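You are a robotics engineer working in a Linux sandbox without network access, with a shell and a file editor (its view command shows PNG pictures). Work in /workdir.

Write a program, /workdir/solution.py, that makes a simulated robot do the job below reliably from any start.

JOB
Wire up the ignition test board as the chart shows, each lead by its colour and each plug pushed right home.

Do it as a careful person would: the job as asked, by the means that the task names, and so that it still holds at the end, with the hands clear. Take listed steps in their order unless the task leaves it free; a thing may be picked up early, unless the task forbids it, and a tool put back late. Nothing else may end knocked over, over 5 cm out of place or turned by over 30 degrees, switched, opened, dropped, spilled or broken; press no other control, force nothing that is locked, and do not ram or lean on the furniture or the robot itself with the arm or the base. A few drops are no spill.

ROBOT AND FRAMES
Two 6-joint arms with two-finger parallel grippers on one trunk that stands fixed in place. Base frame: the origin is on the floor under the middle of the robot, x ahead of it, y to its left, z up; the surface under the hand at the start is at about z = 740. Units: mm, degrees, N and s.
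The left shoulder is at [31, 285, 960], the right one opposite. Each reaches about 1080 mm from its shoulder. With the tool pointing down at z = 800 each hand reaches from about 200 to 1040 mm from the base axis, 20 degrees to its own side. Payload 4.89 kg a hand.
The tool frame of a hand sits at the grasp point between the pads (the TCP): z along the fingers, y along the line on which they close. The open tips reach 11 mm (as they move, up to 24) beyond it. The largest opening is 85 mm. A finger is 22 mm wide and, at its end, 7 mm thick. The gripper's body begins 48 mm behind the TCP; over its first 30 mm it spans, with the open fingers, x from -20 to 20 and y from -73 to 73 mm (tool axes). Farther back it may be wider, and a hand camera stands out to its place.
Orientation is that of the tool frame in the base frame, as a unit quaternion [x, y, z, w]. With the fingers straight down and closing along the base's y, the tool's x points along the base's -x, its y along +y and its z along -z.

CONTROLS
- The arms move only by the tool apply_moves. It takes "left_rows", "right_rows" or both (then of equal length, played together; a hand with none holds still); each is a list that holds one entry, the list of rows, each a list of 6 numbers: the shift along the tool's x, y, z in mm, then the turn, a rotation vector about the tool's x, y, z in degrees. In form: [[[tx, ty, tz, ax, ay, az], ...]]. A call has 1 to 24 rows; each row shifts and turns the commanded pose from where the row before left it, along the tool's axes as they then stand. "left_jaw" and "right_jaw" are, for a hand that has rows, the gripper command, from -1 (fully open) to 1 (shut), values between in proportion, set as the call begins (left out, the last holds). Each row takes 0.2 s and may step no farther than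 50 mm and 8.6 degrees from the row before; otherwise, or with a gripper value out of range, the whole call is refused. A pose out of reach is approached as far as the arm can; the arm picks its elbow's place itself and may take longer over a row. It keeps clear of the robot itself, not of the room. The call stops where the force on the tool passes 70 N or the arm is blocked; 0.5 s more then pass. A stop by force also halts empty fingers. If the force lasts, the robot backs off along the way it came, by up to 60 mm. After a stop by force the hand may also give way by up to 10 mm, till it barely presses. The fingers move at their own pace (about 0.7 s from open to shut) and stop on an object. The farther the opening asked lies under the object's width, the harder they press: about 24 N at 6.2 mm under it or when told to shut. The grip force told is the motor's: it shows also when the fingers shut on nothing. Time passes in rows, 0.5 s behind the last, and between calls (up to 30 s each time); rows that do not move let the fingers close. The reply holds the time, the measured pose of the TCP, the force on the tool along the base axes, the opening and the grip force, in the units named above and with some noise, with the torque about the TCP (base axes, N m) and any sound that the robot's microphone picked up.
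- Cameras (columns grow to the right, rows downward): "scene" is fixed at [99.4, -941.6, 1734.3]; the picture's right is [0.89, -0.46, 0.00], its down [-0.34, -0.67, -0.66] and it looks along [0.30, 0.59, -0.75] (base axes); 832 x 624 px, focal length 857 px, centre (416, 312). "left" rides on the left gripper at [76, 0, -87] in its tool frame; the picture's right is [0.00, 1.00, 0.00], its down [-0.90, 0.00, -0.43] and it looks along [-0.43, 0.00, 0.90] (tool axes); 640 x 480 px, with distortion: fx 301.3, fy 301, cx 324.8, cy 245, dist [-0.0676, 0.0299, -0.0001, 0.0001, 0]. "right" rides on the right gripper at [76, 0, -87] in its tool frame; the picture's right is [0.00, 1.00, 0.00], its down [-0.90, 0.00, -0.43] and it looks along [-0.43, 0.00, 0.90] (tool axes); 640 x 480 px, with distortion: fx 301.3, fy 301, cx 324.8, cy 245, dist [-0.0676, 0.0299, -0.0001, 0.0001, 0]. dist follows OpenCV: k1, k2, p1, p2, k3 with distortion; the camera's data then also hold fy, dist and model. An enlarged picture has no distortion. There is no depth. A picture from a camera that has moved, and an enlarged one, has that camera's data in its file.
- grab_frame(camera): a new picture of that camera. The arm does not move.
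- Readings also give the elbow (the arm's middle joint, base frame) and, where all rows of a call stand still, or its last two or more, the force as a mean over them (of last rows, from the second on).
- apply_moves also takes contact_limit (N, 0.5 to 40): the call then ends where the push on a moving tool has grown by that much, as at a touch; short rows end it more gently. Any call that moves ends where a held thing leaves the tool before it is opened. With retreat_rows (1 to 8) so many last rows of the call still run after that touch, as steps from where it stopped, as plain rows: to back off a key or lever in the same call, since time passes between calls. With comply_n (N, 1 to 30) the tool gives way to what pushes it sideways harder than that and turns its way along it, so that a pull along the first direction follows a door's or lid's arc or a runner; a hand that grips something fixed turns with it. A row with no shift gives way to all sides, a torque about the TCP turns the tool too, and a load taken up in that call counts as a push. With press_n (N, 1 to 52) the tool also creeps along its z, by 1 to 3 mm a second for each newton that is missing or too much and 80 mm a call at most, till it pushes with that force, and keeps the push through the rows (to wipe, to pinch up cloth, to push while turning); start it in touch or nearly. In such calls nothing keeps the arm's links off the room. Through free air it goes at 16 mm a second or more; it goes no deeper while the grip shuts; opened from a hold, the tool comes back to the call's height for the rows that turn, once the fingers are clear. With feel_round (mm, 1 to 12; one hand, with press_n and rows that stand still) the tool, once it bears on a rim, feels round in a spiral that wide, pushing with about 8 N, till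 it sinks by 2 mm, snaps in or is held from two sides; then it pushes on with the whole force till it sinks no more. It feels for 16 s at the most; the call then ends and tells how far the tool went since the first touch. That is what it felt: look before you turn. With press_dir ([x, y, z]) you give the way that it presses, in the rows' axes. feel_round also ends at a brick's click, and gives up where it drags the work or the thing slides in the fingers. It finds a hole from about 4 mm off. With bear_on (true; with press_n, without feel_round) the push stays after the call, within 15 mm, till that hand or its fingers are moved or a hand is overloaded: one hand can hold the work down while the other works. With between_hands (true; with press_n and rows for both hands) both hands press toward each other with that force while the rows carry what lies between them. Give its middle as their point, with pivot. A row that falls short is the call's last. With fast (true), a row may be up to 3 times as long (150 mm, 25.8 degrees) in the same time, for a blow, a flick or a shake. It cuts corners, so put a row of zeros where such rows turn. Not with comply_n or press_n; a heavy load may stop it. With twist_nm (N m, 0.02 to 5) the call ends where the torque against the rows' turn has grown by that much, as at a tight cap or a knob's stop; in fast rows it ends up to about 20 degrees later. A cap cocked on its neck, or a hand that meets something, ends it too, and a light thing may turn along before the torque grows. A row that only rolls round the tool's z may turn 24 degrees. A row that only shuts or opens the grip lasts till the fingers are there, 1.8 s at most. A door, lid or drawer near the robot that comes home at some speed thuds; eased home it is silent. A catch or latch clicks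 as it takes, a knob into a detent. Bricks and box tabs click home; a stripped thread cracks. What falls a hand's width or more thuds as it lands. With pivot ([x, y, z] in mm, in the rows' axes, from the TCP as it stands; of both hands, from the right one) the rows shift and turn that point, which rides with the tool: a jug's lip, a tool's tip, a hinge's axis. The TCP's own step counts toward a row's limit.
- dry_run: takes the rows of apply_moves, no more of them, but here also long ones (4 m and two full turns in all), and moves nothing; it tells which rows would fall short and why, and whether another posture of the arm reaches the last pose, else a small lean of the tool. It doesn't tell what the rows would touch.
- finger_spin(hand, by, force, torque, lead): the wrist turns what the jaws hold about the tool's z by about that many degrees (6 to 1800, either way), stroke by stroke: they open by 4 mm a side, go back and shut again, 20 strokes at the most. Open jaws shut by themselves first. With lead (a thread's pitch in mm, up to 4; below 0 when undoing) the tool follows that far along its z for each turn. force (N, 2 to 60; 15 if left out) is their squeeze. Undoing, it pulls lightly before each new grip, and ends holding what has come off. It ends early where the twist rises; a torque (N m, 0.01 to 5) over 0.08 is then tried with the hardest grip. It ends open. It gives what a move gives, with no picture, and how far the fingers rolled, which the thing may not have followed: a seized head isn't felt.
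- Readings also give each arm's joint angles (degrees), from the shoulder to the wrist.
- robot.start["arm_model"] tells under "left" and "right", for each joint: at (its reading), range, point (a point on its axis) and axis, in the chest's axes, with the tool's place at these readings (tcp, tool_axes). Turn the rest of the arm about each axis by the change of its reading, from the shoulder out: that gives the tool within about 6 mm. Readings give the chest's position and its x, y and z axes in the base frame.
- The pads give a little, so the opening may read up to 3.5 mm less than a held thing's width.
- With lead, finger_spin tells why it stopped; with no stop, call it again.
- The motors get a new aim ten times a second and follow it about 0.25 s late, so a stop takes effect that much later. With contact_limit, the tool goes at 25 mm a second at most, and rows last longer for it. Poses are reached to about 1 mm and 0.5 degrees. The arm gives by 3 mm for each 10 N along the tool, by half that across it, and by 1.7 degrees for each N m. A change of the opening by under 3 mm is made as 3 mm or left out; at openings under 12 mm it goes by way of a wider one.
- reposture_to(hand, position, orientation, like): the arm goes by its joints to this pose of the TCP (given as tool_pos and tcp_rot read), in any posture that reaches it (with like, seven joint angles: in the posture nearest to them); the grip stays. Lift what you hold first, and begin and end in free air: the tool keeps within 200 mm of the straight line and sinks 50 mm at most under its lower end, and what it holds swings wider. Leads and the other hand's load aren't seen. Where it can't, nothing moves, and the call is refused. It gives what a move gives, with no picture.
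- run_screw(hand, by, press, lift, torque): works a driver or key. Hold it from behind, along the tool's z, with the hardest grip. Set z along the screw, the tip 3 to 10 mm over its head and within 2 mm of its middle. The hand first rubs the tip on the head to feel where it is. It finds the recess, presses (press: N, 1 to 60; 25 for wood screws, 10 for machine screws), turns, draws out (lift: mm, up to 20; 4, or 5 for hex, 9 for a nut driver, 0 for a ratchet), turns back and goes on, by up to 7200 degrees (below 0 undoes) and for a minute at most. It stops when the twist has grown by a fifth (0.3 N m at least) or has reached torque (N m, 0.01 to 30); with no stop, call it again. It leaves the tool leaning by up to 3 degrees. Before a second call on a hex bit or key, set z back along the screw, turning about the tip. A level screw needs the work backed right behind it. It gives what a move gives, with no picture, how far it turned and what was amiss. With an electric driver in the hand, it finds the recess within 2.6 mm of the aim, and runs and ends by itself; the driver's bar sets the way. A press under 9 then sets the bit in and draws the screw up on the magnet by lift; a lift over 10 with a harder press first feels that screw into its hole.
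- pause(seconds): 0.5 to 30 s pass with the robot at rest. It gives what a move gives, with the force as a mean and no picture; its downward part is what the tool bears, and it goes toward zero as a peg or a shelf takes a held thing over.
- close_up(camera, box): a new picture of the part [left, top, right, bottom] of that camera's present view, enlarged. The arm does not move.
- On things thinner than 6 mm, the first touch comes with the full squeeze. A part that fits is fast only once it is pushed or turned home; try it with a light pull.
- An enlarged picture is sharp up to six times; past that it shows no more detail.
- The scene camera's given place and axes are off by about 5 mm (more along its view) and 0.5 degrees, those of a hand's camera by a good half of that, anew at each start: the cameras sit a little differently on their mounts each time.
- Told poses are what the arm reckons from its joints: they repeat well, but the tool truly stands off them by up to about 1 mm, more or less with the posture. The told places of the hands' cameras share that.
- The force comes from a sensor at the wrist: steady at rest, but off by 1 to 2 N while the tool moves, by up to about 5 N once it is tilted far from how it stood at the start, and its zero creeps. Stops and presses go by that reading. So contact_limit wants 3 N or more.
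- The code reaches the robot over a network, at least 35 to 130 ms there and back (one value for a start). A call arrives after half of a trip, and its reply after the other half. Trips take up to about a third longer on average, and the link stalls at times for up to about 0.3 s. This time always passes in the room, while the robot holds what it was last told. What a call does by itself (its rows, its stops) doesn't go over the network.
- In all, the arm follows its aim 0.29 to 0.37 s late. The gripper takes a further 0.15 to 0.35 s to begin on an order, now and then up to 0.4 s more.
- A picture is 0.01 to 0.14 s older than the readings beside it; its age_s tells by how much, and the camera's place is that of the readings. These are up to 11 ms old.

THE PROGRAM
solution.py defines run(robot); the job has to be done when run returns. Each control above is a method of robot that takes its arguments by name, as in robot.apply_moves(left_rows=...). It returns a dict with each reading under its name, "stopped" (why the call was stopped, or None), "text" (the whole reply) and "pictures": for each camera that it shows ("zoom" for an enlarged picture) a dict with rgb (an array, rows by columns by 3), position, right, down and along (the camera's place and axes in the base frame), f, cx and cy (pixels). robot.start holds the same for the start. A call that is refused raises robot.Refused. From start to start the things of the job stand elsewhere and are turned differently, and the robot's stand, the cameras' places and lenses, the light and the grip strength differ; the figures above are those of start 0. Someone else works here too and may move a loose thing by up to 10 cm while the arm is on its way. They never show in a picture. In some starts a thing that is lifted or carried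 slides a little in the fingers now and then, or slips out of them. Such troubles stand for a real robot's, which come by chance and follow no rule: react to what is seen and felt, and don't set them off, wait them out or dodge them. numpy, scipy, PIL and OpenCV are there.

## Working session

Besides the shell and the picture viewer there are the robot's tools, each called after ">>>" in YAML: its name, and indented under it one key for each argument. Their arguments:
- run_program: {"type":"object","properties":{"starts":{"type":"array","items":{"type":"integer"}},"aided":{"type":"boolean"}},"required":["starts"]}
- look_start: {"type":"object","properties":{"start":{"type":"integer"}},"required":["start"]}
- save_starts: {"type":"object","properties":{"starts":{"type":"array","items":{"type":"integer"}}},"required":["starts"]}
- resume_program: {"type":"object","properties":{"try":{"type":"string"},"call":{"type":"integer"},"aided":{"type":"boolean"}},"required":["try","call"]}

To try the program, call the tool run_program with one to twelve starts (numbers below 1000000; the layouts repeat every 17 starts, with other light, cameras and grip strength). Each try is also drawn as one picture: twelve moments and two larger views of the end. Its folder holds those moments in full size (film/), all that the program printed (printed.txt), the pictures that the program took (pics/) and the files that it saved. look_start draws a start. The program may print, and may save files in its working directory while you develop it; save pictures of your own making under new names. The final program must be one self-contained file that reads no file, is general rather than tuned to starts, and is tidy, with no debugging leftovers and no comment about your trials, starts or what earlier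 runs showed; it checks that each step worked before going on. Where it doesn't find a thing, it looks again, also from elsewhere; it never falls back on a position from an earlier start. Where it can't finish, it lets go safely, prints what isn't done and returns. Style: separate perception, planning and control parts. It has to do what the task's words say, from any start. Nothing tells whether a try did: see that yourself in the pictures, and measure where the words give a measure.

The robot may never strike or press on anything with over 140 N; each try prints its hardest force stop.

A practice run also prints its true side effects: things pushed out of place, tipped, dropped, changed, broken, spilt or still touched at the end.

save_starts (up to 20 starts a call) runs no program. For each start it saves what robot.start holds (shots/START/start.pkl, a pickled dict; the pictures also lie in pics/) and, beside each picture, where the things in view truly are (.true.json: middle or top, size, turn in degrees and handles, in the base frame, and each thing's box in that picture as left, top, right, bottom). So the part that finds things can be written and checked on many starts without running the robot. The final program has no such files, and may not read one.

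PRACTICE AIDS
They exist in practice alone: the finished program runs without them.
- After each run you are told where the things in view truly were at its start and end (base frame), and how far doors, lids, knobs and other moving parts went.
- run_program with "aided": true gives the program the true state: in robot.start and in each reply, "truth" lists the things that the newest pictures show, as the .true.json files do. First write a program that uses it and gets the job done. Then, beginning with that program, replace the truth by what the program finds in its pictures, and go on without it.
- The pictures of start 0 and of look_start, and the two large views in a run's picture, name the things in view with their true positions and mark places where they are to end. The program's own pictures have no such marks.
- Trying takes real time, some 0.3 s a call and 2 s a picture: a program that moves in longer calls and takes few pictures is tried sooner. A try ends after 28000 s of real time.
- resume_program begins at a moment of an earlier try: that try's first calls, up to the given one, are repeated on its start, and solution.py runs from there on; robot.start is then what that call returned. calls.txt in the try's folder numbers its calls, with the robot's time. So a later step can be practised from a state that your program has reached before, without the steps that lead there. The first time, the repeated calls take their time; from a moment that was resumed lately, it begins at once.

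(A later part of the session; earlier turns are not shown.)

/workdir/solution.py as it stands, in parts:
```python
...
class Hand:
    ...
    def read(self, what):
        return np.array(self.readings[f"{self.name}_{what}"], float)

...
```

```bash
cd /workdir && ls && rm -f dev/cfg.txt && cp -r src dev/src023 && cat dev/build.sh && dev/build.sh final && wc -l solution.py && python -m pyflakes solution.py 2>&1 | head; python -c "import ast;ast.parse(open('solution.py').read())"; grep -n "open(\|truth\|aided\|cfg\|imwrite\|pickle" solution.py
```

```text
dev
pics
runs
shots
solution.py
src
start0
#!/bin/bash
cd /workdir
if [ "$1" = final ]; then cat src/*.py > solution.py; else cat src/*.py dev/tail.txt > solution.py; fi
python -c "exec(open('/workdir/solution.py').read())" && wc -l solution.py
2090 solution.py
2090 solution.py
python3.13: No module named pyflakes
```

```bash
cd /workdir && sed -n 1,520p solution.py
```

```text
"""Wire up the ignition test board as its chart shows.

Each plug is taken off the bench with a leaning hand, turned upright, lined up over its socket with
both hand cameras and pushed in until it snaps.  Units: mm, degrees, N.
"""
from collections import Counter
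from dataclasses import dataclass, replace
from functools import cache, cached_property, lru_cache
from itertools import chain, islice, product

import cv2
import numpy as np
from scipy import ndimage
from scipy.optimize import least_squares
from scipy.spatial.transform import Rotation

# ======================================================================================
# The job and its parts
# ======================================================================================

# The sockets as labelled, with their distance along the row from its left end.
SOCKETS = {
    "COIL IN": 0.0, "CDI COIL": 85.0, "CDI KEY": 125.0, "CDI PULSE": 165.0, "SWITCH OFF": 240.0,
    "STATOR PULSE": 330.0, "STATOR CHARGE": 370.0, "REGULATOR AC": 460.0, "REGULATOR DC": 500.0,
    "BATTERY PLUS": 605.0,
}
# The rows of the chart.
WIRING = {
    "yellow": ("CDI COIL", "COIL IN"),
    "black": ("CDI KEY", "SWITCH OFF"),
    "blue": ("STATOR PULSE", "CDI PULSE"),
    "green": ("STATOR CHARGE", "REGULATOR AC"),
    "red": ("REGULATOR DC", "BATTERY PLUS"),
}
BENCH_Z = 740.0
BENCH_TINT = np.array([1.15, 1.0, 0.835], np.float32)   # the wood's colour in white light
SOCKET_Z = BENCH_Z + 44.0
HOLE_R = 2.6

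# A plug along its own axis, measured from the middle of the barrel towards the pin.
BARREL_R, BARREL_END, PIN_R, PIN_TIP, CONE_END = 6.0, 12.0, 2.0, 24.0, -22.0
WIRE_R, WIRE_LENGTH = 1.6, 275.0
HOME_DEPTH = 11.0   # how far the pin's tip is under the socket's face when the plug is home

# The gripper in its tool frame.
PAD_TIP, PAD_HALF_WIDTH = 23.7, 11.0
PAD_CORNER = np.array([PAD_HALF_WIDTH, 0.0, PAD_TIP])   # the low one when the fingers lean forward

HANDS = ("left", "right")
UP = np.array([0.0, 0.0, 1.0])


def other(hand):
    return "right" if hand == "left" else "left"


def unit(v):
    v = np.asarray(v, float)
    return v / np.maximum(np.linalg.norm(v, axis=-1, keepdims=True), 1e-9)


def heading(yaw):
    return np.array([np.cos(np.radians(yaw)), np.sin(np.radians(yaw)), 0.0])


def yaw_of(v):
    return float(np.degrees(np.arctan2(v[1], v[0])))


def turned(v, yaw):
    return Rotation.from_euler("z", yaw, degrees=True).apply(v)


def wrap(angle):
    return (angle + 180.0) % 360.0 - 180.0


def ramp(x, low, high):
    """0 at low, 1 at high, straight between."""
    return np.clip((x - low) / (high - low), 0.0, 1.0)


# ======================================================================================
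# Perception: pictures and cameras
# ======================================================================================

@dataclass
class Mount:
    """What is learnt about one hand camera: its error in its own axes, and its white."""
    shift: np.ndarray
    turn: np.ndarray
    white: np.ndarray


def colour_classes(rgb):
    """Soft masks of the leads' colours and of brass in a white-balanced picture."""
    rgb = cv2.GaussianBlur(rgb.astype(np.float32), (0, 0), 0.7)
    logs = np.log(rgb + 8)
    red, blue = logs[..., 0] - logs[..., 1], logs[..., 2] - logs[..., 1]
    grey = rgb.mean(2)
    light = np.log((grey + 8) / float(np.percentile(grey[::4, ::4], 60) + 8))
    golden = ramp(red, -0.15, -0.02) * ramp(red, 0.45, 0.32)
    bluish = ramp(blue - red, 0.1, 0.6) * ramp(blue, 0.1, 0.28)
    beside_blue = ramp(cv2.dilate(bluish, np.ones((3, 3), np.uint8)), 0.3, 0.8)
    return {
        "yellow": ramp(-blue, 0.46, 0.95) * golden,
        "brass": ramp(-blue, 0.24, 0.5) * golden,
        "red": ramp(red, 0.33, 0.7) * ramp(blue, -0.42, -0.27),
        "green": ramp(-red, 0.0, 0.38) * ramp(-blue, -0.05, 0.12),
        "blue": bluish,
        "black": (ramp(blue - red - 0.22 * np.maximum(light, -0.8), -0.19, 0.02) * ramp(light, 0.35, 0.05)
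                  * ramp(np.hypot(red, blue - 0.03), 0.36, 0.22) * (1 - beside_blue)),
    }


class View:
    """One picture with its camera model."""

    def __init__(self, picture, hand, mount):
        self.hand, self.mount = hand, mount
        self.raw = np.asarray(picture["rgb"], np.uint8)
        self.size = np.array(self.raw.shape[1::-1])
        self.focal = np.array([picture["f"], picture.get("fy", picture["f"])], float)
        self.centre = np.array([picture["cx"], picture["cy"]], float)
        self.k1, self.k2 = np.asarray(picture.get("dist", (0.0, 0.0)), float)[:2]
        self.told_position = np.array(picture["position"], float)
        axes = np.column_stack([picture[k] for k in ("right", "down", "along")])
        self.told_axes = Rotation.from_matrix(axes).as_matrix()
        self.use_mount(mount.shift, mount.turn)
        self.hidden = np.zeros(self.raw.shape[:2], np.uint8)

    @property
    def rgb(self):
        return self.raw.astype(np.float32)

    def use_mount(self, shift, turn):
        self.position = self.told_position + self.told_axes @ shift
        self.axes = self.told_axes @ Rotation.from_rotvec(turn, degrees=True).as_matrix()

    def project(self, points):
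        q = (np.asarray(points, float) - self.position) @ self.axes
        n = q[..., :2] / np.maximum(q[..., 2:], 1e-3)
        r2 = np.minimum((n * n).sum(-1, keepdims=True), 4.0)
        return n * (1 + self.k1 * r2 + self.k2 * r2 * r2) * self.focal + self.centre

    def rays(self, pixels):
        bent = (np.asarray(pixels, float) - self.centre) / self.focal
        n = bent
        for _ in range(8):
            r2 = (n * n).sum(-1, keepdims=True)
            n = bent / (1 + self.k1 * r2 + self.k2 * r2 * r2)
        return unit(np.concatenate([n, np.ones_like(n[..., :1])], -1) @ self.axes.T)

    def on_level(self, pixels, z):
        rays = self.rays(pixels)
        return self.position + rays * (z - self.position[2]) / np.minimum(rays[..., 2:], -1e-3)

    def shows(self, pixels, margin=1.0):
        return np.all((pixels >= margin) & (pixels <= self.size - 1 - margin), axis=-1)

    def pixels_per_mm(self, point):
        return self.focal[0] / max((point - self.position) @ self.axes[:, 2], 1.0)

    def offset_to(self, point, pixel):
        """The shift of the camera that would make the point appear at that pixel."""
        ray, sight = self.rays(pixel), point - self.position
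        return sight - (sight @ ray) * ray

    def hide(self, balls):
        """Disregard what the picture shows where these balls (x, y, z, radius) are."""
        for ball in balls:
            if (ball[:3] - self.position) @ self.axes[:, 2] > 1.5 * ball[3]:
                middle = tuple(int(round(x)) for x in self.project(ball[:3]))
                cv2.circle(self.hidden, middle, int(ball[3] * self.pixels_per_mm(ball[:3])), 1, -1)

    @cached_property
    def classes(self):
        return {name: np.uint8(255 * mask + 0.5) for name, mask in colour_classes(self.rgb / self.mount.white).items()}

    @lru_cache(maxsize=36)
    def blurred(self, colour, level):
        pair = np.dstack([self.classes[colour], self.classes["brass"]]) * np.float32(1 / 255)
        pair = cv2.GaussianBlur(pair, (0, 0), 2 ** (level / 4))
        pair[self.hidden > 0] = np.nan
        return pair

    def likeness(self, colour, blur, place):
        """For each pixel, how much it looks like that lead, and how much like a brass pin (0 to 1).

        The blur is in mm at the distance of the place."""
        return self.blurred(colour, int(np.clip(round(4 * np.log2(blur * self.pixels_per_mm(place))), -4, 20)))

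    @lru_cache(maxsize=24)
    def patches(self, colour, size):
        """How much each pixel stands out as the middle of a patch or line of that colour and width."""
        place = self.on_level(self.size * [0.5, 0.35], BENCH_Z)
        inner, outer = (self.likeness(colour, share * size, place)[..., 0] for share in (0.25, 0.9))
        return inner - outer

    def sample(self, image, points):
        """The image's values at points in the room, NaN outside the picture."""
        pixels = self.project(points).astype(np.float32)
        flat = pixels.reshape(-1, 2)
        padded = np.resize(flat, (-(-len(flat) // 1024), 1024, 2))
        values = cv2.remap(image, padded, None, cv2.INTER_LINEAR,
                           borderMode=cv2.BORDER_CONSTANT, borderValue=(np.nan,) * 4)
        return values.reshape((-1,) + image.shape[2:])[:len(flat)].reshape(pixels.shape[:-1] + image.shape[2:])


def level_grid(centre, half_x, half_y, step):
    """Points of a level rectangle round a centre; rows run along x, columns along y."""
    xs, ys = np.arange(-half_x, half_x + step / 2, step), np.arange(-half_y, half_y + step / 2, step)
    gx, gy = np.meshgrid(xs, ys, indexing="ij")
    return np.stack([gx, gy, np.zeros_like(gx)], -1) + centre


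def peaks(score, floor, window):
    """Index pairs of the local maxima above a floor, the highest first."""
    found = np.argwhere((score >= ndimage.maximum_filter(score, window)) & (score > floor))
    return found[np.argsort(-score[tuple(found.T)])]


def known_mean(values, least=1):
    """The mean over the first axis of what isn't NaN, as if at least so many were known."""
    values = np.array(values)
    return np.nan_to_num(values).sum(0) / np.maximum(np.isfinite(values).sum(0), least)


# ======================================================================================
# Perception: the board
# ======================================================================================

@dataclass
class Board:
    """The row of sockets: where the first one is, and the yaw of the way from front to back."""
    origin: np.ndarray
    yaw: float

    @cached_property
    def axes(self):
        """Columns: along the row, from front to back, up."""
        return np.column_stack([heading(self.yaw - 90), heading(self.yaw), UP])

    def place(self, along, back, z):
        return np.r_[(self.origin + self.axes @ [along, back, 0])[:2], z]

    def socket(self, name):
        return self.place(SOCKETS[name], 0, self.origin[2])

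    def local(self, points):
        return (points - self.origin) @ self.axes


def spot_holes(view):
    """Places at socket height that look like a small dark hole in a bright face."""
    grid = level_grid(np.r_[view.position[:2], SOCKET_Z], 380, 450, 1.0)
    picture = view.rgb.mean(2)
    grey = np.nan_to_num(np.vstack([view.sample(picture, strip) for strip in np.array_split(grid, 8)]))
    smooth = cv2.GaussianBlur(grey, (0, 0), 1.0)
    rings = np.zeros((19, 19), np.uint8)
    for radius, angle in product((6, 8.5), np.arange(12) * np.pi / 6):
        rings[9 + round(radius * np.cos(angle)), 9 + round(radius * np.sin(angle))] = 1
    darkest = cv2.erode(smooth, rings)
    score = (darkest - smooth) / (darkest + 15) * (darkest > 0.9 * np.median(grey[grey > 0]))
    return np.array([grid[i, j] for i, j in peaks(score, 0.15, 7)[:40]]).reshape(-1, 3)


def match_board(spots):
    """The board whose sockets best match the spots, or None."""
    offsets = np.array(list(SOCKETS.values()))
    gaps = offsets[None] - offsets[:, None]
    best, best_score = None, 5.0
    for a in spots:
        for b in spots:
            length = np.linalg.norm(b - a)
            if length < 70 or b[1] >= a[1]:
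                continue
            along = (b - a) / length
            for first in np.nonzero(np.abs(gaps - length) < 4 + 0.03 * length)[0]:
                origin = a - offsets[first] * along
                misses = np.linalg.norm(origin + offsets[:, None, None] * along - spots, axis=2).min(1)
                score = np.exp(-(misses / 9) ** 2).sum()
                if score > best_score:
                    best, best_score = Board(origin, yaw_of(along) + 90), score
    return best


def find_hole(view, guess, reach):
    """The pixel of the hole's middle, if a clean hole shows within reach of the guess."""
    step = 0.25
    grid = level_grid(guess, reach + 8, reach + 8, step)
    grey = view.sample(view.rgb.mean(2), grid)
    if np.isnan(grey).mean() > 0.3:
        return None
    grey = np.nan_to_num(grey)
    blur = max(0.6, 0.8 / view.pixels_per_mm(guess))
    smooth = cv2.GaussianBlur(grey, (0, 0), blur / step)
    ring = HOLE_R + 1.6 + 1.5 * blur
    round_about = np.array([np.roll(smooth, (round(ring / step * np.cos(a)), round(ring / step * np.sin(a))), (0, 1))
                            for a in np.arange(16) * np.pi / 8])
    inside = cv2.GaussianBlur(grey, (0, 0), 1.4 / step)
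    score = (round_about.min(0) - inside) / (round_about.max(0) + 15)
    score[np.linalg.norm(grid - guess, axis=2) > reach] = 0
    index = np.unravel_index(np.argmax(score), score.shape)
    if score[index] < 0.1:
        return None
    middle = grid[index]
    for _ in range(3):
        offset = (grid - middle)[..., :2]
        radius = np.linalg.norm(offset, axis=2)
        rim = (radius > ring - 0.6) & (radius < ring + 0.6)
        terms = np.dstack([offset, np.ones_like(radius)])
        face = terms @ np.linalg.lstsq(terms[rim], grey[rim], rcond=None)[0]
        weight = ramp(1 - grey / np.maximum(face, 1), 0.08, 0.3) * (radius < ring - 0.3)
        if weight.sum() * step ** 2 < 6:
            return None
        middle = (grid * weight[..., None]).sum((0, 1)) / weight.sum()
    return view.project(middle)


def calibrate(views, board, mounts, reach):
    """Fit the board's place and the hand cameras' mounts to the holes in the views.

    Returns the board and, for each hand, the views and sockets whose holes agree with the fit."""
    seen = [(view, name, pixel) for view in views for name in SOCKETS
            for pixel in [find_hole(view, board.socket(name), reach)] if pixel is not None]

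    def unpack(x):
        for view in views:
            own = x[4:10] if view.hand == "left" else x[10:16]
            view.use_mount(own[:3], own[3:])
        return Board(x[:3].copy(), x[3])

    def misses(x):
        fitted = unpack(x)
        return np.array([(view.project(fitted.socket(name)) - pixel) / view.pixels_per_mm(fitted.socket(name))
                         for view, name, pixel in seen]).reshape(-1, 2)

    spread = np.tile([4.0, 4.0, 8.0, 0.6, 0.6, 0.6], 2)
    start = np.concatenate([board.origin, [board.yaw]] + [np.r_[mounts[h].shift, mounts[h].turn] for h in HANDS])
    x = least_squares(lambda x: np.r_[misses(x).ravel() / 0.5, x[4:] / spread, (x[2] - SOCKET_Z) / 0.05],
                      start, loss="soft_l1").x
    good = np.linalg.norm(misses(x), axis=1) < 1.5
    board = unpack(x)
    for hand, own in zip(HANDS, (x[4:10], x[10:16])):
        mounts[hand].shift, mounts[hand].turn = own[:3], own[3:]
    return board, {hand: [(view, name) for (view, name, _), ok in zip(seen, good) if ok and view.hand == hand] for hand in HANDS}


def white_of(sightings, board):
    """A camera's white, from the faces beside the holes that it saw or, if those are overexposed, from the bench."""
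    def tint(colours, darkest, brightest):
        colours = np.concatenate(colours)
        colours = colours[(colours.max(1) > darkest) & (colours.max(1) < brightest)]
        return np.median(colours / np.maximum(colours[:, 1:2], 1), axis=0) if len(colours) >= 8 else None

    faces = [view.sample(view.rgb, board.socket(name) + 8 * board.axes[:, 0] * [[1], [-1]]) for view, name in sightings]
    before_board = np.array([board.place(along, back, BENCH_Z) for along in range(0, 600, 15) for back in range(-240, -70, 15)])
    bench = [view.sample(view.rgb / BENCH_TINT, before_board) for view in {view for view, _ in sightings}]
    return next(white for white in (tint(faces, 60, 247), tint(bench, 45, 215), np.ones(3)) if white is not None)


# ======================================================================================
# Perception: plugs and wires
# ======================================================================================

PLUG_SEEN = 0.24   # the least score of a real plug
HELD_SEEN = 0.15   # and of one that the fingers half hide
WIRE_STEP = 5.0


@dataclass(frozen=True)
class Plug:
    """The middle of a plug's barrel and the way its pin points."""
    colour: str
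    centre: np.ndarray
    axis: np.ndarray
    score: float = 1.0

    def point(self, along):
        return self.centre + along * self.axis

    @property
    def tilt(self):
        """How far the pin points under the level."""
        return float(np.degrees(np.arcsin(np.clip(-self.axis[2], -1, 1))))

    def overlaps(self, plug):
        offset = self.centre - plug.centre
        return np.linalg.norm(offset) < 26 and np.linalg.norm(np.cross(offset, plug.axis)) < 10

    def into_frame(self, origin, axes):
        return replace(self, centre=(self.centre - origin) @ axes, axis=self.axis @ axes)

    def out_of_frame(self, origin, axes):
        return replace(self, centre=origin + axes @ self.centre, axis=axes @ self.axis)


@dataclass(frozen=True)
class Crossing:
    """Where a lead passes over or under the lead of that colour."""
    along: int     # mm from the front of the barrel
    colour: str
    on_top: bool
    side: float    # 1 if, towards the plug, the other lead goes on to the left; else -1


@dataclass(frozen=True)
class End:
    """A loose end of a lead: its plug, points of the wire from there on, and its crossings in their order."""
    plug: Plug
    wire: np.ndarray
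    crossings: tuple = ()

    @property
    def balls(self):
        plug = [np.r_[self.plug.point(along), radius] for along, radius in
                ((-17, 3.5), (-8, BARREL_R), (0, BARREL_R), (8, BARREL_R), (16, PIN_R), (22, PIN_R))]
        return np.vstack([plug, np.column_stack([self.wire, np.full(len(self.wire), WIRE_R)])])

    @cached_property
    def course(self):
        """Points a millimetre apart along the barrel and the wire."""
        corners = np.vstack([self.plug.point(BARREL_END), self.wire])
        lengths = np.r_[0, np.cumsum(np.linalg.norm(np.diff(corners, axis=0), axis=1))]
        points = np.column_stack([np.interp(np.arange(lengths[-1]), lengths, column) for column in corners.T])
        return ndimage.gaussian_filter1d(points, 2, axis=0, mode="nearest")


def seated_plug(colour, socket, proud=0.0):
    return Plug(colour, socket + (PIN_TIP - HOME_DEPTH + proud) * UP, -UP)


# A plug's outline.  Each row: place along the axis, place across it, the radius of the rim it lies on
# (0 on a side), the outward direction along and across, the class (0 lead, 1 brass) and a weight.
OUTLINE = np.array([(along, side * across, rim, out_along, side * out_across, kind, weight) for side in (-1, 1)
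                    for along, across, rim, out_along, out_across, kind, weight in
                    [(t, BARREL_R, 0, 0, 1, 0, 1.0) for t in (-10, -6, -2, 2, 6, 10)]
                    + [(BARREL_END, w, BARREL_R, 1, 0, 0, 1.2) for w in (3.4, 4.6)]
                    + [(-BARREL_END, 5.0, BARREL_R, -1, 0, 0, 0.7), (-16, 3.4, 0, 0, 1, 0, 0.6), (-20, 2.6, 0, 0, 1, 0, 0.6)]
                    + [(t, PIN_R, 0, 0, 1, 1, 1.2) for t in (15.5, 18, 20, 22)]
                    + [(PIN_TIP, 0.5, 0, 1, 0, 1, 0.8)]])
# Points on the axis.  Each row: place along it, the class, and the weight for or against that class.
SPINE = np.array([(-8, 0, 1), (0, 0, 1), (8, 0, 1), (-17, 0, 1), (-25, 0, 0.7), (18, 1, 1), (21.5, 1, 1),
                  (21, 0, -1), (28, 0, -1), (31, 0, -1)], float)


def plug_scores(views, colour, centres, axes, width, with_pin=True, least=0.7):
    """How well each plug pose fits the views, about 0.5 at best; width is the edge's softness in mm.

    What is hidden is left out of the mean, down to a least number of whole outlines."""
    outline, spine = (rows if with_pin else rows[rows[:, 0] <= BARREL_END] for rows in (OUTLINE, SPINE))
    along, across, rim, out_along, out_across, kind, weight = outline.T
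    brass_is_lead = (colour == "yellow") & (spine[:, 0] == 21)
    signed = np.r_[weight, spine[:, 2] * (1 - 0.7 * brass_is_lead) * 0.4 * width]
    total, weights = np.zeros(len(centres)), np.zeros(len(centres))
    for view in views:
        if not view.shows(view.project(centres[0]), -60):
            continue
        likeness = view.likeness(colour, 0.6 * width, centres[0])
        sight = unit(centres - view.position)
        side = unit(np.cross(axes, sight))
        away, onward = np.cross(side, axes), np.cross(sight, side)
        bulge = -np.sign((sight * axes).sum(1))[:, None] * out_along * np.sqrt(np.maximum(rim ** 2 - across ** 2, 0))
        edge = (centres[:, None] + along[:, None] * axes[:, None] + across[:, None] * side[:, None]
                + bulge[..., None] * away[:, None])
        outward = width * (out_along[:, None] * onward[:, None] + out_across[:, None] * side[:, None])
        contrast = view.sample(likeness, edge - outward) - view.sample(likeness, edge + outward)
        middle = view.sample(likeness, centres[:, None] + spine[:, :1] * axes[:, None])
        values = np.hstack([contrast[:, np.arange(len(kind)), kind.astype(int)],
                            middle[:, np.arange(len(spine)), spine[:, 1].astype(int)]])
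        total += np.nan_to_num(values) @ signed
        weights += np.isfinite(values) @ np.abs(signed)
    return total / np.maximum(weights, least * weight.sum())


def best_plug(views, colour, centres, axes, width, prior, **scoring):
    """The best of all pairings of a centre with an axis."""
    centres, axes = np.repeat(centres, len(axes), 0), np.tile(axes, (len(centres), 1))
    merit = plug_scores(views, colour, centres, axes, width, **scoring) - prior(centres, axes)
    best = np.argmax(merit)
    return Plug(colour, centres[best], axes[best], float(merit[best]))


def refine_plug(views, plug, stages, prior, **scoring):
    """Search round a plug pose; each stage gives the edge width, and the spread in place and direction."""
    rng = np.random.default_rng(0)
    mean = np.r_[plug.centre, plug.axis]
    for width, reach, swing in stages:
        spread = np.diag([reach ** 2] * 3 + [np.radians(swing) ** 2] * 3)
        for _ in range(6):
            trials = rng.multivariate_normal(mean, spread, 200)
            trials[0] = mean
            centres, axes = trials[:, :3], unit(trials[:, 3:])
            merit = plug_scores(views, plug.colour, centres, axes, width, **scoring) - prior(centres, axes)
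            best = np.hstack([centres, axes])[np.argsort(-merit)[:20]]
            spread = (best - mean).T @ (best - mean) / len(best) + 1e-8 * np.eye(6)
            mean = best.mean(0)
    centre, axis = mean[:3], unit(mean[3:])
    return Plug(plug.colour, centre, axis, float(plug_scores(views, plug.colour, centre[None], axis[None], 1.2)[0]))


def lowest_point(centres, axes):
    rim = centres[..., 2] - BARREL_END * np.abs(axes[..., 2]) - BARREL_R * np.sqrt(1 - np.minimum(axes[..., 2] ** 2, 1))
    return np.minimum(rim, centres[..., 2] + (PIN_TIP - 1.5) * axes[..., 2] - 1.5)


def resting_prior(centres, axes):
    """A loose plug is never under the bench top, and mostly lies flat on it."""
    above = lowest_point(centres, axes) - BENCH_Z
    return 0.03 * np.maximum(-above, 0) + 0.04 * np.tanh(np.maximum(above, 0) / 8) + 0.03 * np.tanh(np.abs(axes[:, 2]) / 0.4)


def barrel_spots(views, colour, room):
    """Places where the views agree on a patch of the colour as big as a barrel, the clearest first."""
    heights = BENCH_Z + np.arange(BARREL_R, 110, 2.0)
    spots = []
    for view in views:
        for pixel in peaks(np.nan_to_num(view.patches(colour, 2 * BARREL_R)), 0.18, 13)[:25, ::-1]:
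            places = view.on_level(np.tile(pixel, (len(heights), 1)), heights[:, None])
```

>>> run_program:
  starts: [52,53,54,55,56,57,58,59,60,61]
  aided: false

```text
start 52: the program ran to its end; ended at 860 s after 537 calls; force stops 0; side effects: none; picture: runs/024_start52/film.png
truly, at the start (base frame, mm): yellow lead middle [378.0, 235.0, 743.0]; yellow plug middle [395.0, 394.0, 746.0], turned 174.0 degrees; yellow plug middle [365.0, 77.0, 746.0], turned -5.0 degrees; black lead middle [367.0, 292.0, 743.0]; black plug middle [379.0, 451.0, 746.0], turned -4.0 degrees; black plug middle [356.0, 133.0, 746.0], turned 180.0 degrees; blue lead middle [345.0, 173.0, 742.0]; blue plug middle [371.0, 331.0, 746.0], turned -10.0 degrees; blue plug middle [319.0, 15.0, 746.0], turned 171.0 degrees; green lead middle [399.0, -175.0, 742.0]; green plug middle [392.0, -15.0, 746.0], turned -177.0 degrees; green plug middle [407.0, -334.0, 746.0], turned -177.0 degrees; red lead middle [305.0, -132.0, 742.0]; red plug middle [265.0, 23.0, 746.0], turned -166.0 degrees; red plug middle [344.0, -287.0, 746.0], turned -166.0 degrees; wiring chart middle [726.0, 98.0, 873.0], turned -86.0 degrees
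truly, at the end (base frame, mm): yellow lead middle [512.0, 269.0, 870.0]; yellow plug middle [481.0, 300.0, 791.0], turned 65.0 degrees; yellow plug middle [481.0, 215.0, 791.0], turned -179.0 degrees; black lead middle [512.0, 128.0, 854.0]; black plug middle [481.0, 175.0, 791.0], turned -50.0 degrees; black plug middle [481.0, 60.0, 791.0], turned -41.0 degrees; blue lead middle [494.0, 38.0, 864.0]; blue plug middle [481.0, 135.0, 791.0], turned -1.0 degrees; blue plug middle [481.0, -30.0, 791.0], turned 163.0 degrees; green lead middle [477.0, -78.0, 838.0]; green plug middle [481.0, -160.0, 791.0], turned 20.0 degrees; green plug middle [481.0, -70.0, 791.0], turned -179.0 degrees; red lead middle [486.0, -223.0, 823.0]; red plug middle [481.0, -305.0, 791.0], turned -45.0 degrees; red plug middle [481.0, -200.0, 791.0], turned 165.0 degrees; scrap tray middle [445.0, 675.0, 754.0], turned -90.0 degrees
All five leads are plugged in as the chart shows.

start 53: the program ran to its end; ended at 836 s after 521 calls; force stops 0; side effects: none; picture: runs/024_start53/film.png
truly, at the start (base frame, mm): yellow lead middle [332.0, 117.0, 742.0]; yellow plug middle [336.0, 277.0, 746.0], turned -2.0 degrees; yellow plug middle [329.0, -43.0, 746.0], turned 179.0 degrees; black lead middle [368.0, 216.0, 743.0]; black plug middle [378.0, 375.0, 746.0], turned -180.0 degrees; black plug middle [357.0, 57.0, 746.0], turned -3.0 degrees; blue lead middle [355.0, 273.0, 742.0]; blue plug middle [379.0, 118.0, 746.0], turned 2.0 degrees; green lead middle [279.0, -94.0, 743.0]; green plug middle [297.0, 62.0, 746.0], turned -12.0 degrees; green plug middle [273.0, -252.0, 746.0], turned 178.0 degrees; red lead middle [302.0, -172.0, 742.0]; red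 plug middle [302.0, -14.0, 746.0], turned 176.0 degrees; red plug middle [308.0, -331.0, 746.0], turned -178.0 degrees; wiring chart middle [714.0, -96.0, 873.0], turned -87.0 degrees
truly, at the end (base frame, mm): yellow lead middle [503.0, 256.0, 877.0]; yellow plug middle [481.0, 300.0, 791.0], turned 21.0 degrees; yellow plug middle [481.0, 215.0, 791.0], turned 180.0 degrees; black lead middle [524.0, 117.0, 827.0]; black plug middle [481.0, 175.0, 791.0], turned -13.0 degrees; blue lead middle [505.0, 38.0, 849.0]; blue plug middle [481.0, 135.0, 791.0], turned 5.0 degrees; blue plug middle [481.0, -30.0, 791.0], turned -165.0 degrees; green lead middle [486.0, -77.0, 823.0]; green plug middle [481.0, -160.0, 791.0], turned 47.0 degrees; green plug middle [481.0, -70.0, 791.0], turned 166.0 degrees; red lead middle [486.0, -227.0, 821.0]; red plug middle [481.0, -305.0, 791.0], turned -10.0 degrees; red plug middle [481.0, -200.0, 791.0], turned 169.0 degrees; base gasket middle [320.0, -708.0, 760.0], turned -90.0 degrees; finned head middle [485.0, -685.0, 754.0], turned -85.0 degrees
All five leads are plugged in as the chart shows.

start 54: the program ran to its end; ended at 827 s after 540 calls; force stops 0; side effects: none; picture: runs/024_start54/film.png
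truly, at the start (base frame, mm): yellow lead middle [417.0, 157.0, 742.0]; yellow plug middle [420.0, 317.0, 746.0], turned 179.0 degrees; yellow plug middle [414.0, -3.0, 746.0], turned 179.0 degrees; black lead middle [360.0, 272.0, 742.0]; black plug middle [344.0, 431.0, 746.0], turned -174.0 degrees; black plug middle [376.0, 113.0, 746.0], turned -174.0 degrees; blue lead middle [317.0, 179.0, 742.0]; blue plug middle [287.0, 336.0, 746.0], turned -169.0 degrees; blue plug middle [349.0, 22.0, 746.0], turned -169.0 degrees; green lead middle [424.0, -255.0, 742.0]; green plug middle [412.0, -95.0, 746.0], turned -176.0 degrees; green plug middle [435.0, -415.0, 746.0], turned -176.0 degrees; red lead middle [258.0, -147.0, 742.0]; red plug middle [289.0, 10.0, 746.0], turned 169.0 degrees; red plug middle [228.0, -304.0, 746.0], turned 169.0 degrees; wiring chart middle [735.0, -89.0, 873.0], turned -87.0 degrees
truly, at the end (base frame, mm): yellow lead middle [512.0, 260.0, 872.0]; yellow plug middle [481.0, 300.0, 791.0], turned 21.0 degrees; yellow plug middle [481.0, 215.0, 791.0], turned 180.0 degrees; black lead middle [519.0, 104.0, 857.0]; black plug middle [481.0, 175.0, 791.0], turned 9.0 degrees; black plug middle [481.0, 60.0, 791.0], turned -152.0 degrees; blue lead middle [512.0, 47.0, 855.0]; blue plug middle [481.0, 135.0, 791.0], turned -7.0 degrees; blue plug middle [481.0, -30.0, 791.0], turned -138.0 degrees; green lead middle [508.0, -112.0, 874.0]; green plug middle [481.0, -70.0, 791.0], turned 13.0 degrees; green plug middle [481.0, -160.0, 791.0], turned -178.0 degrees; red lead middle [483.0, -220.0, 827.0]; red plug middle [481.0, -305.0, 791.0], turned -30.0 degrees; red plug middle [481.0, -200.0, 791.0], turned -122.0 degrees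; scrap tray middle [445.0, 675.0, 754.0], turned -90.0 degrees
All five leads are plugged in as the chart shows.

start 55: the program ran to its end; ended at 780 s after 529 calls; force stops 0; side effects: none; picture: runs/024_start55/film.png
truly, at the start (base frame, mm): yellow lead middle [303.0, 43.0, 742.0]; yellow plug middle [338.0, 200.0, 746.0], turned -6.0 degrees; yellow plug middle [252.0, -108.0, 746.0], turned 161.0 degrees; black lead middle [363.0, 102.0, 742.0]; black plug middle [372.0, 261.0, 746.0], turned 179.0 degrees; black plug middle [355.0, -58.0, 746.0], turned 177.0 degrees; blue lead middle [242.0, 177.0, 742.0]; blue plug middle [230.0, 337.0, 746.0], turned -175.0 degrees; blue plug middle [256.0, 18.0, 746.0], turned -175.0 degrees; green lead middle [288.0, -204.0, 742.0]; green plug middle [305.0, -45.0, 746.0], turned 174.0 degrees; green plug middle [270.0, -363.0, 746.0], turned 174.0 degrees; red lead middle [348.0, -267.0, 742.0]; red plug middle [389.0, -112.0, 746.0], turned 165.0 degrees; red plug middle [307.0, -421.0, 746.0], turned 165.0 degrees; wiring chart middle [722.0, -21.0, 873.0], turned -91.0 degrees
truly, at the end (base frame, mm): yellow lead middle [467.0, 170.0, 819.0]; yellow plug middle [481.0, 165.0, 791.0], turned 4.0 degrees; yellow plug middle [481.0, 250.0, 791.0], turned 171.0 degrees; black lead middle [501.0, 47.0, 868.0]; black plug middle [481.0, 125.0, 791.0], turned -3.0 degrees; black plug middle [481.0, 10.0, 791.0], turned 160.0 degrees; blue lead middle [514.0, -7.0, 846.0]; blue plug middle [481.0, 85.0, 791.0], turned 30.0 degrees; blue plug middle [481.0, -80.0, 791.0], turned -167.0 degrees; green lead middle [497.0, -159.0, 878.0]; green plug middle [481.0, -120.0, 791.0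], turned -1.0 degrees; green plug middle [481.0, -210.0, 791.0], turned -124.0 degrees; red lead middle [496.0, -327.0, 869.0]; red plug middle [481.0, -250.0, 791.0], turned -17.0 degrees; red plug middle [481.0, -355.0, 791.0], turned 164.0 degrees; scrap tray middle [445.0, 625.0, 754.0], turned -90.0 degrees
All five leads are plugged in as the chart shows.

start 56: the program ran to its end; ended at 742 s after 484 calls; force stops 0; side effects: none; picture: runs/024_start56/film.png
truly, at the start (base frame, mm): yellow lead middle [372.0, 202.0, 742.0]; yellow plug middle [357.0, 361.0, 746.0], turned -175.0 degrees; yellow plug middle [385.0, 44.0, 746.0], turned -176.0 degrees; black lead middle [391.0, 253.0, 744.0]; black plug middle [411.0, 411.0, 746.0], turned -2.0 degrees; black plug middle [325.0, 113.0, 746.0], turned 144.0 degrees; blue lead middle [312.0, 269.0, 742.0]; blue plug middle [348.0, 425.0, 746.0], turned 167.0 degrees; blue plug middle [276.0, 113.0, 746.0], turned 167.0 degrees; green lead middle [300.0, -144.0, 743.0]; green plug middle [341.0, 11.0, 746.0], turned -12.0 degrees; green plug middle [269.0, -302.0, 746.0], turned 179.0 degrees; red lead middle [290.0, -180.0, 742.0]; red plug middle [262.0, -25.0, 746.0], turned -172.0 degrees; red plug middle [313.0, -335.0, 746.0], turned -1.0 degrees; wiring chart middle [757.0, -44.0, 873.0], turned -90.0 degrees
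truly, at the end (base frame, mm): yellow lead middle [509.0, 259.0, 873.0]; yellow plug middle [481.0, 300.0, 791.0], turned 26.0 degrees; yellow plug middle [481.0, 215.0, 791.0], turned 175.0 degrees; black lead middle [509.0, 107.0, 868.0]; black plug middle [481.0, 175.0, 791.0], turned 16.0 degrees; black plug middle [481.0, 60.0, 791.0], turned -134.0 degrees; blue lead middle [502.0, 39.0, 860.0]; blue plug middle [481.0, 135.0, 791.0], turned -1.0 degrees; blue plug middle [481.0, -30.0, 791.0], turned -165.0 degrees; green lead middle [512.0, -115.0, 872.0]; green plug middle [481.0, -70.0, 791.0], turned 14.0 degrees; green plug middle [481.0, -160.0, 791.0], turned 165.0 degrees; red lead middle [479.0, -219.0, 829.0]; red plug middle [481.0, -305.0, 791.0], turned 9.0 degrees; red plug middle [481.0, -200.0, 791.0], turned 165.0 degrees; scrap tray middle [445.0, 675.0, 754.0], turned -90.0 degrees
All five leads are plugged in as the chart shows.

start 57: the program ran to its end; ended at 813 s after 522 calls; force stops 0; side effects: none; picture: runs/024_start57/film.png
truly, at the start (base frame, mm): yellow lead middle [313.0, 99.0, 744.0]; yellow plug middle [287.0, 254.0, 746.0], turned -177.0 degrees; yellow plug middle [339.0, -56.0, 746.0], turned 3.0 degrees; black lead middle [348.0, 258.0, 742.0]; black plug middle [323.0, 416.0, 746.0], turned -171.0 degrees; black plug middle [373.0, 100.0, 746.0], turned -171.0 degrees; blue lead middle [287.0, 147.0, 743.0]; blue plug middle [238.0, 297.0, 746.0], turned -167.0 degrees; blue plug middle [368.0, 9.0, 746.0], turned -24.0 degrees; green lead middle [405.0, -276.0, 742.0]; green plug middle [370.0, -120.0, 746.0], turned -167.0 degrees; green plug middle [440.0, -432.0, 746.0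], turned -167.0 degrees; red lead middle [308.0, -243.0, 742.0]; red plug middle [297.0, -83.0, 746.0], turned -176.0 degrees; red plug middle [319.0, -402.0, 746.0], turned -176.0 degrees; wiring chart middle [752.0, -70.0, 873.0], turned -85.0 degrees
truly, at the end (base frame, mm): yellow lead middle [517.0, 263.0, 865.0]; yellow plug middle [481.0, 300.0, 791.0], turned 30.0 degrees; yellow plug middle [481.0, 215.0, 791.0], turned -172.0 degrees; black lead middle [484.0, 150.0, 818.0]; black plug middle [481.0, 60.0, 791.0], turned 2.0 degrees; black plug middle [481.0, 175.0, 791.0], turned 179.0 degrees; blue lead middle [477.0, 70.0, 825.0]; blue plug middle [481.0, -30.0, 791.0], turned 15.0 degrees; blue plug middle [481.0, 135.0, 791.0], turned 171.0 degrees; green lead middle [461.0, -151.0, 826.0]; green plug middle [481.0, -160.0, 791.0], turned -2.0 degrees; green plug middle [481.0, -70.0, 791.0], turned 153.0 degrees; red lead middle [496.0, -224.0, 825.0]; red plug middle [481.0, -305.0, 791.0], turned -43.0 degrees; red plug middle [481.0, -200.0, 791.0], turned 149.0 degrees; scrap tray middle [445.0, 675.0, 754.0], turned -90.0 degrees
All five leads are plugged in as the chart shows.

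start 58: the program ran to its end; ended at 823 s after 519 calls; force stops 0; side effects: none; picture: runs/024_start58/film.png
truly, at the start (base frame, mm): yellow lead middle [363.0, 146.0, 742.0]; yellow plug middle [361.0, 306.0, 746.0], turned -179.0 degrees; yellow plug middle [366.0, -14.0, 746.0], turned -179.0 degrees; black lead middle [275.0, 128.0, 742.0]; black plug middle [301.0, 286.0, 746.0], turned 171.0 degrees; black plug middle [249.0, -30.0, 746.0], turned 171.0 degrees; blue lead middle [322.0, 279.0, 742.0]; blue plug middle [349.0, 436.0, 746.0], turned 170.0 degrees; blue plug middle [294.0, 121.0, 746.0], turned 170.0 degrees; green lead middle [406.0, -125.0, 742.0]; green plug middle [409.0, 34.0, 746.0], turned 179.0 degrees; green plug middle [402.0, -285.0, 746.0], turned 179.0 degrees; red lead middle [300.0, -178.0, 742.0]; red plug middle [331.0, -21.0, 746.0], turned 169.0 degrees; red plug middle [268.0, -335.0, 746.0], turned 169.0 degrees; wiring chart middle [747.0, 14.0, 873.0], turned -88.0 degrees
truly, at the end (base frame, mm): yellow lead middle [502.0, 254.0, 876.0]; yellow plug middle [481.0, 300.0, 791.0], turned -15.0 degrees; yellow plug middle [481.0, 215.0, 791.0], turned -175.0 degrees; black lead middle [499.0, 96.0, 867.0]; black plug middle [481.0, 175.0, 791.0], turned 17.0 degrees; black plug middle [481.0, 60.0, 791.0], turned 149.0 degrees; blue lead middle [512.0, 40.0, 851.0]; blue plug middle [481.0, 135.0, 791.0], turned 2.0 degrees; blue plug middle [481.0, -30.0, 791.0], turned -149.0 degrees; green lead middle [479.0, -77.0, 835.0]; green plug middle [481.0, -160.0, 791.0], turned 16.0 degrees; green plug middle [481.0, -70.0, 791.0], turned -178.0 degrees; red lead middle [485.0, -218.0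, 836.0]; red plug middle [481.0, -305.0, 791.0], turned -15.0 degrees; red plug middle [481.0, -200.0, 791.0], turned -120.0 degrees; scrap tray middle [445.0, 675.0, 754.0], turned -90.0 degrees
All five leads are plugged in as the chart shows.

start 59: the program ran to its end; ended at 741 s after 504 calls; force stops 0; side effects: none; picture: runs/024_start59/film.png
truly, at the start (base frame, mm): yellow lead middle [427.0, 251.0, 742.0]; yellow plug middle [451.0, 410.0, 746.0], turned 171.0 degrees; yellow plug middle [403.0, 93.0, 746.0], turned 171.0 degrees; black lead middle [273.0, 102.0, 742.0]; black plug middle [299.0, 260.0, 746.0], turned 171.0 degrees; black plug middle [247.0, -56.0, 746.0], turned 171.0 degrees; blue lead middle [341.0, 194.0, 742.0]; blue plug middle [349.0, 354.0, 746.0], turned 177.0 degrees; blue plug middle [333.0, 34.0, 746.0], turned 177.0 degrees; green lead middle [400.0, -209.0, 742.0]; green plug middle [398.0, -50.0, 746.0], turned -179.0 degrees; green plug middle [403.0, -370.0, 746.0], turned -179.0 degrees; red lead middle [349.0, -200.0, 742.0]; red plug middle [358.0, -40.0, 746.0], turned 177.0 degrees; red plug middle [341.0, -360.0, 746.0], turned 177.0 degrees; wiring chart middle [711.0, -70.0, 873.0], turned -89.0 degrees
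truly, at the end (base frame, mm): yellow lead middle [465.0, 222.0, 833.0]; yellow plug middle [481.0, 215.0, 791.0], turned -62.0 degrees; yellow plug middle [481.0, 300.0, 791.0], turned -95.0 degrees; black lead middle [478.0, 148.0, 828.0]; black plug middle [481.0, 60.0, 791.0], turned 14.0 degrees; black plug middle [481.0, 175.0, 791.0], turned -174.0 degrees; blue lead middle [501.0, 42.0, 864.0]; blue plug middle [481.0, 135.0, 791.0], turned 1.0 degrees; blue plug middle [481.0, -30.0, 791.0], turned -153.0 degrees; green lead middle [509.0, -116.0, 873.0]; green plug middle [481.0, -70.0, 791.0], turned 4.0 degrees; green plug middle [481.0, -160.0, 791.0], turned 179.0 degrees; red lead middle [503.0, -274.0, 866.0]; red plug middle [481.0, -200.0, 791.0], turned -1.0 degrees; red plug middle [481.0, -305.0, 791.0], turned 136.0 degrees; scrap tray middle [445.0, 675.0, 754.0], turned -90.0 degrees
All five leads are plugged in as the chart shows.

start 60: the program ran to its end; ended at 734 s after 490 calls; force stops 0; side effects: none; picture: runs/024_start60/film.png
truly, at the start (base frame, mm): yellow lead middle [460.0, 54.0, 742.0]; yellow plug middle [452.0, 214.0, 746.0], turned -177.0 degrees; yellow plug middle [468.0, -105.0, 746.0], turned -177.0 degrees; black lead middle [361.0, 145.0, 742.0]; black plug middle [374.0, -15.0, 746.0], turned -176.0 degrees; blue lead middle [308.0, 85.0, 742.0]; blue plug middle [321.0, -74.0, 746.0], turned -175.0 degrees; green lead middle [392.0, -293.0, 743.0]; green plug middle [385.0, -135.0, 746.0], turned 1.0 degrees; green plug middle [396.0, -452.0, 746.0], turned 177.0 degrees; red lead middle [404.0, -336.0, 742.0]; red plug middle [450.0, -182.0, 746.0], turned 164.0 degrees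; red plug middle [356.0, -489.0, 746.0], turned -18.0 degrees; wiring chart middle [789.0, -216.0, 873.0], turned -96.0 degrees
truly, at the end (base frame, mm): yellow lead middle [558.0, 162.0, 873.0]; yellow plug middle [531.0, 200.0, 791.0], turned 13.0 degrees; yellow plug middle [531.0, 115.0, 791.0], turned -173.0 degrees; black lead middle [560.0, 2.0, 867.0]; black plug middle [531.0, 75.0, 791.0], turned 0.0 degrees; black plug middle [531.0, -40.0, 791.0], turned -146.0 degrees; blue lead middle [550.0, -62.0, 860.0]; blue plug middle [531.0, 35.0, 791.0], turned -1.0 degrees; blue plug middle [531.0, -130.0, 791.0], turned 179.0 degrees; green lead middle [525.0, -256.0, 820.0]; green plug middle [531.0, -260.0, 791.0], turned 14.0 degrees; green plug middle [531.0, -170.0, 791.0], turned 142.0 degrees; red lead middle [529.0, -381.0, 814.0]; red plug middle [531.0, -405.0, 791.0], turned -28.0 degrees; red plug middle [531.0, -300.0, 791.0], turned -102.0 degrees; scrap tray middle [495.0, 575.0, 754.0], turned -90.0 degrees
All five leads are plugged in as the chart shows.

start 61: the program ran to its end; ended at 818 s after 515 calls; force stops 0; side effects: none; picture: runs/024_start61/film.png
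truly, at the start (base frame, mm): yellow lead middle [384.0, 238.0, 743.0]; yellow plug middle [400.0, 382.0, 746.0], turned 152.0 degrees; yellow plug middle [394.0, 87.0, 746.0], turned -11.0 degrees; black lead middle [370.0, 290.0, 743.0]; black plug middle [369.0, 449.0, 746.0], turned -2.0 degrees; black plug middle [367.0, 132.0, 746.0], turned 177.0 degrees; blue lead middle [347.0, 77.0, 742.0]; blue plug middle [356.0, 236.0, 746.0], turned 178.0 degrees; blue plug middle [338.0, -83.0, 746.0], turned 177.0 degrees; green lead middle [301.0, -159.0, 744.0]; green plug middle [232.0, -16.0, 746.0], turned 25.0 degrees; green plug middle [370.0, -303.0, 746.0], turned -153.0 degrees; red lead middle [359.0, -322.0, 742.0]; red plug middle [352.0, -162.0, 746.0], turned 2.0 degrees; red plug middle [364.0, -481.0, 746.0], turned -178.0 degrees; wiring chart middle [743.0, 39.0, 873.0], turned -87.0 degrees
truly, at the end (base frame, mm): yellow lead middle [518.0, 267.0, 863.0]; yellow plug middle [481.0, 300.0, 791.0], turned 83.0 degrees; yellow plug middle [481.0, 215.0, 791.0], turned -177.0 degrees; black lead middle [500.0, 101.0, 871.0]; black plug middle [481.0, 175.0, 791.0], turned -13.0 degrees; black plug middle [481.0, 60.0, 791.0], turned -164.0 degrees; blue lead middle [481.0, 73.0, 833.0]; blue plug middle [481.0, -30.0, 791.0], turned -15.0 degrees; blue plug middle [481.0, 135.0, 791.0], turned -178.0 degrees; green lead middle [514.0, -113.0, 870.0]; green plug middle [481.0, -70.0, 791.0], turned 31.0 degrees; green plug middle [481.0, -160.0, 791.0], turned 151.0 degrees; red lead middle [501.0, -250.0, 868.0]; red plug middle [481.0, -305.0, 791.0], turned -33.0 degrees; red plug middle [481.0, -200.0, 791.0], turned -102.0 degrees;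 scrap tray middle [445.0, 675.0, 754.0], turned -90.0 degrees
All five leads are plugged in as the chart shows.
```

```bash
cd /workdir && for s in 52 53 54 55 56 57 58 59 60 61; do echo "== $s"; cat runs/024_start$s/printed.txt | head -20; ls runs/024_start$s/pics/*.png | wc -l; done; ls runs/024_start53; head -5 runs/024_start53/calls.txt; tail -30 runs/024_start53/calls.txt | cut -c1-200
```

```text
== 52
All five leads are plugged in as the chart shows.
169
== 53
All five leads are plugged in as the chart shows.
171
== 54
All five leads are plugged in as the chart shows.
176
== 55
All five leads are plugged in as the chart shows.
171
== 56
All five leads are plugged in as the chart shows.
152
== 57
All five leads are plugged in as the chart shows.
167
== 58
All five leads are plugged in as the chart shows.
162
== 59
All five leads are plugged in as the chart shows.
163
== 60
All five leads are plugged in as the chart shows.
158
== 61
All five leads are plugged in as the chart shows.
162
calls.txt
film
film.png
pics
printed.txt
solution.py
1 1.8 s apply_moves
2 1.9 s grab_frame
3 4.1 s apply_moves
4 4.2 s grab_frame
5 6.9 s apply_moves
492 794.4 s apply_moves
493 795.6 s apply_moves
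494 797.4 s apply_moves
495 797.5 s close_up
496 797.6 s close_up
497 798.7 s apply_moves
498 803.3 s apply_moves
499 806.2 s apply_moves
500 806.3 s close_up
501 808.6 s apply_moves
502 808.7 s close_up
503 810.3 s apply_moves
504 810.4 s close_up
505 812.0 s apply_moves
506 812.1 s close_up
507 816.2 s apply_moves
508 818.0 s apply_moves
509 818.1 s close_up
510 821.8 s apply_moves
511 825.4 s apply_moves
512 825.5 s close_up
513 827.2 s apply_moves
514 827.3 s close_up
515 829.1 s apply_moves
516 829.2 s close_up
517 830.9 s apply_moves
518 830.9 s close_up
519 833.4 s apply_moves
520 833.5 s close_up
521 836.3 s apply_moves
```

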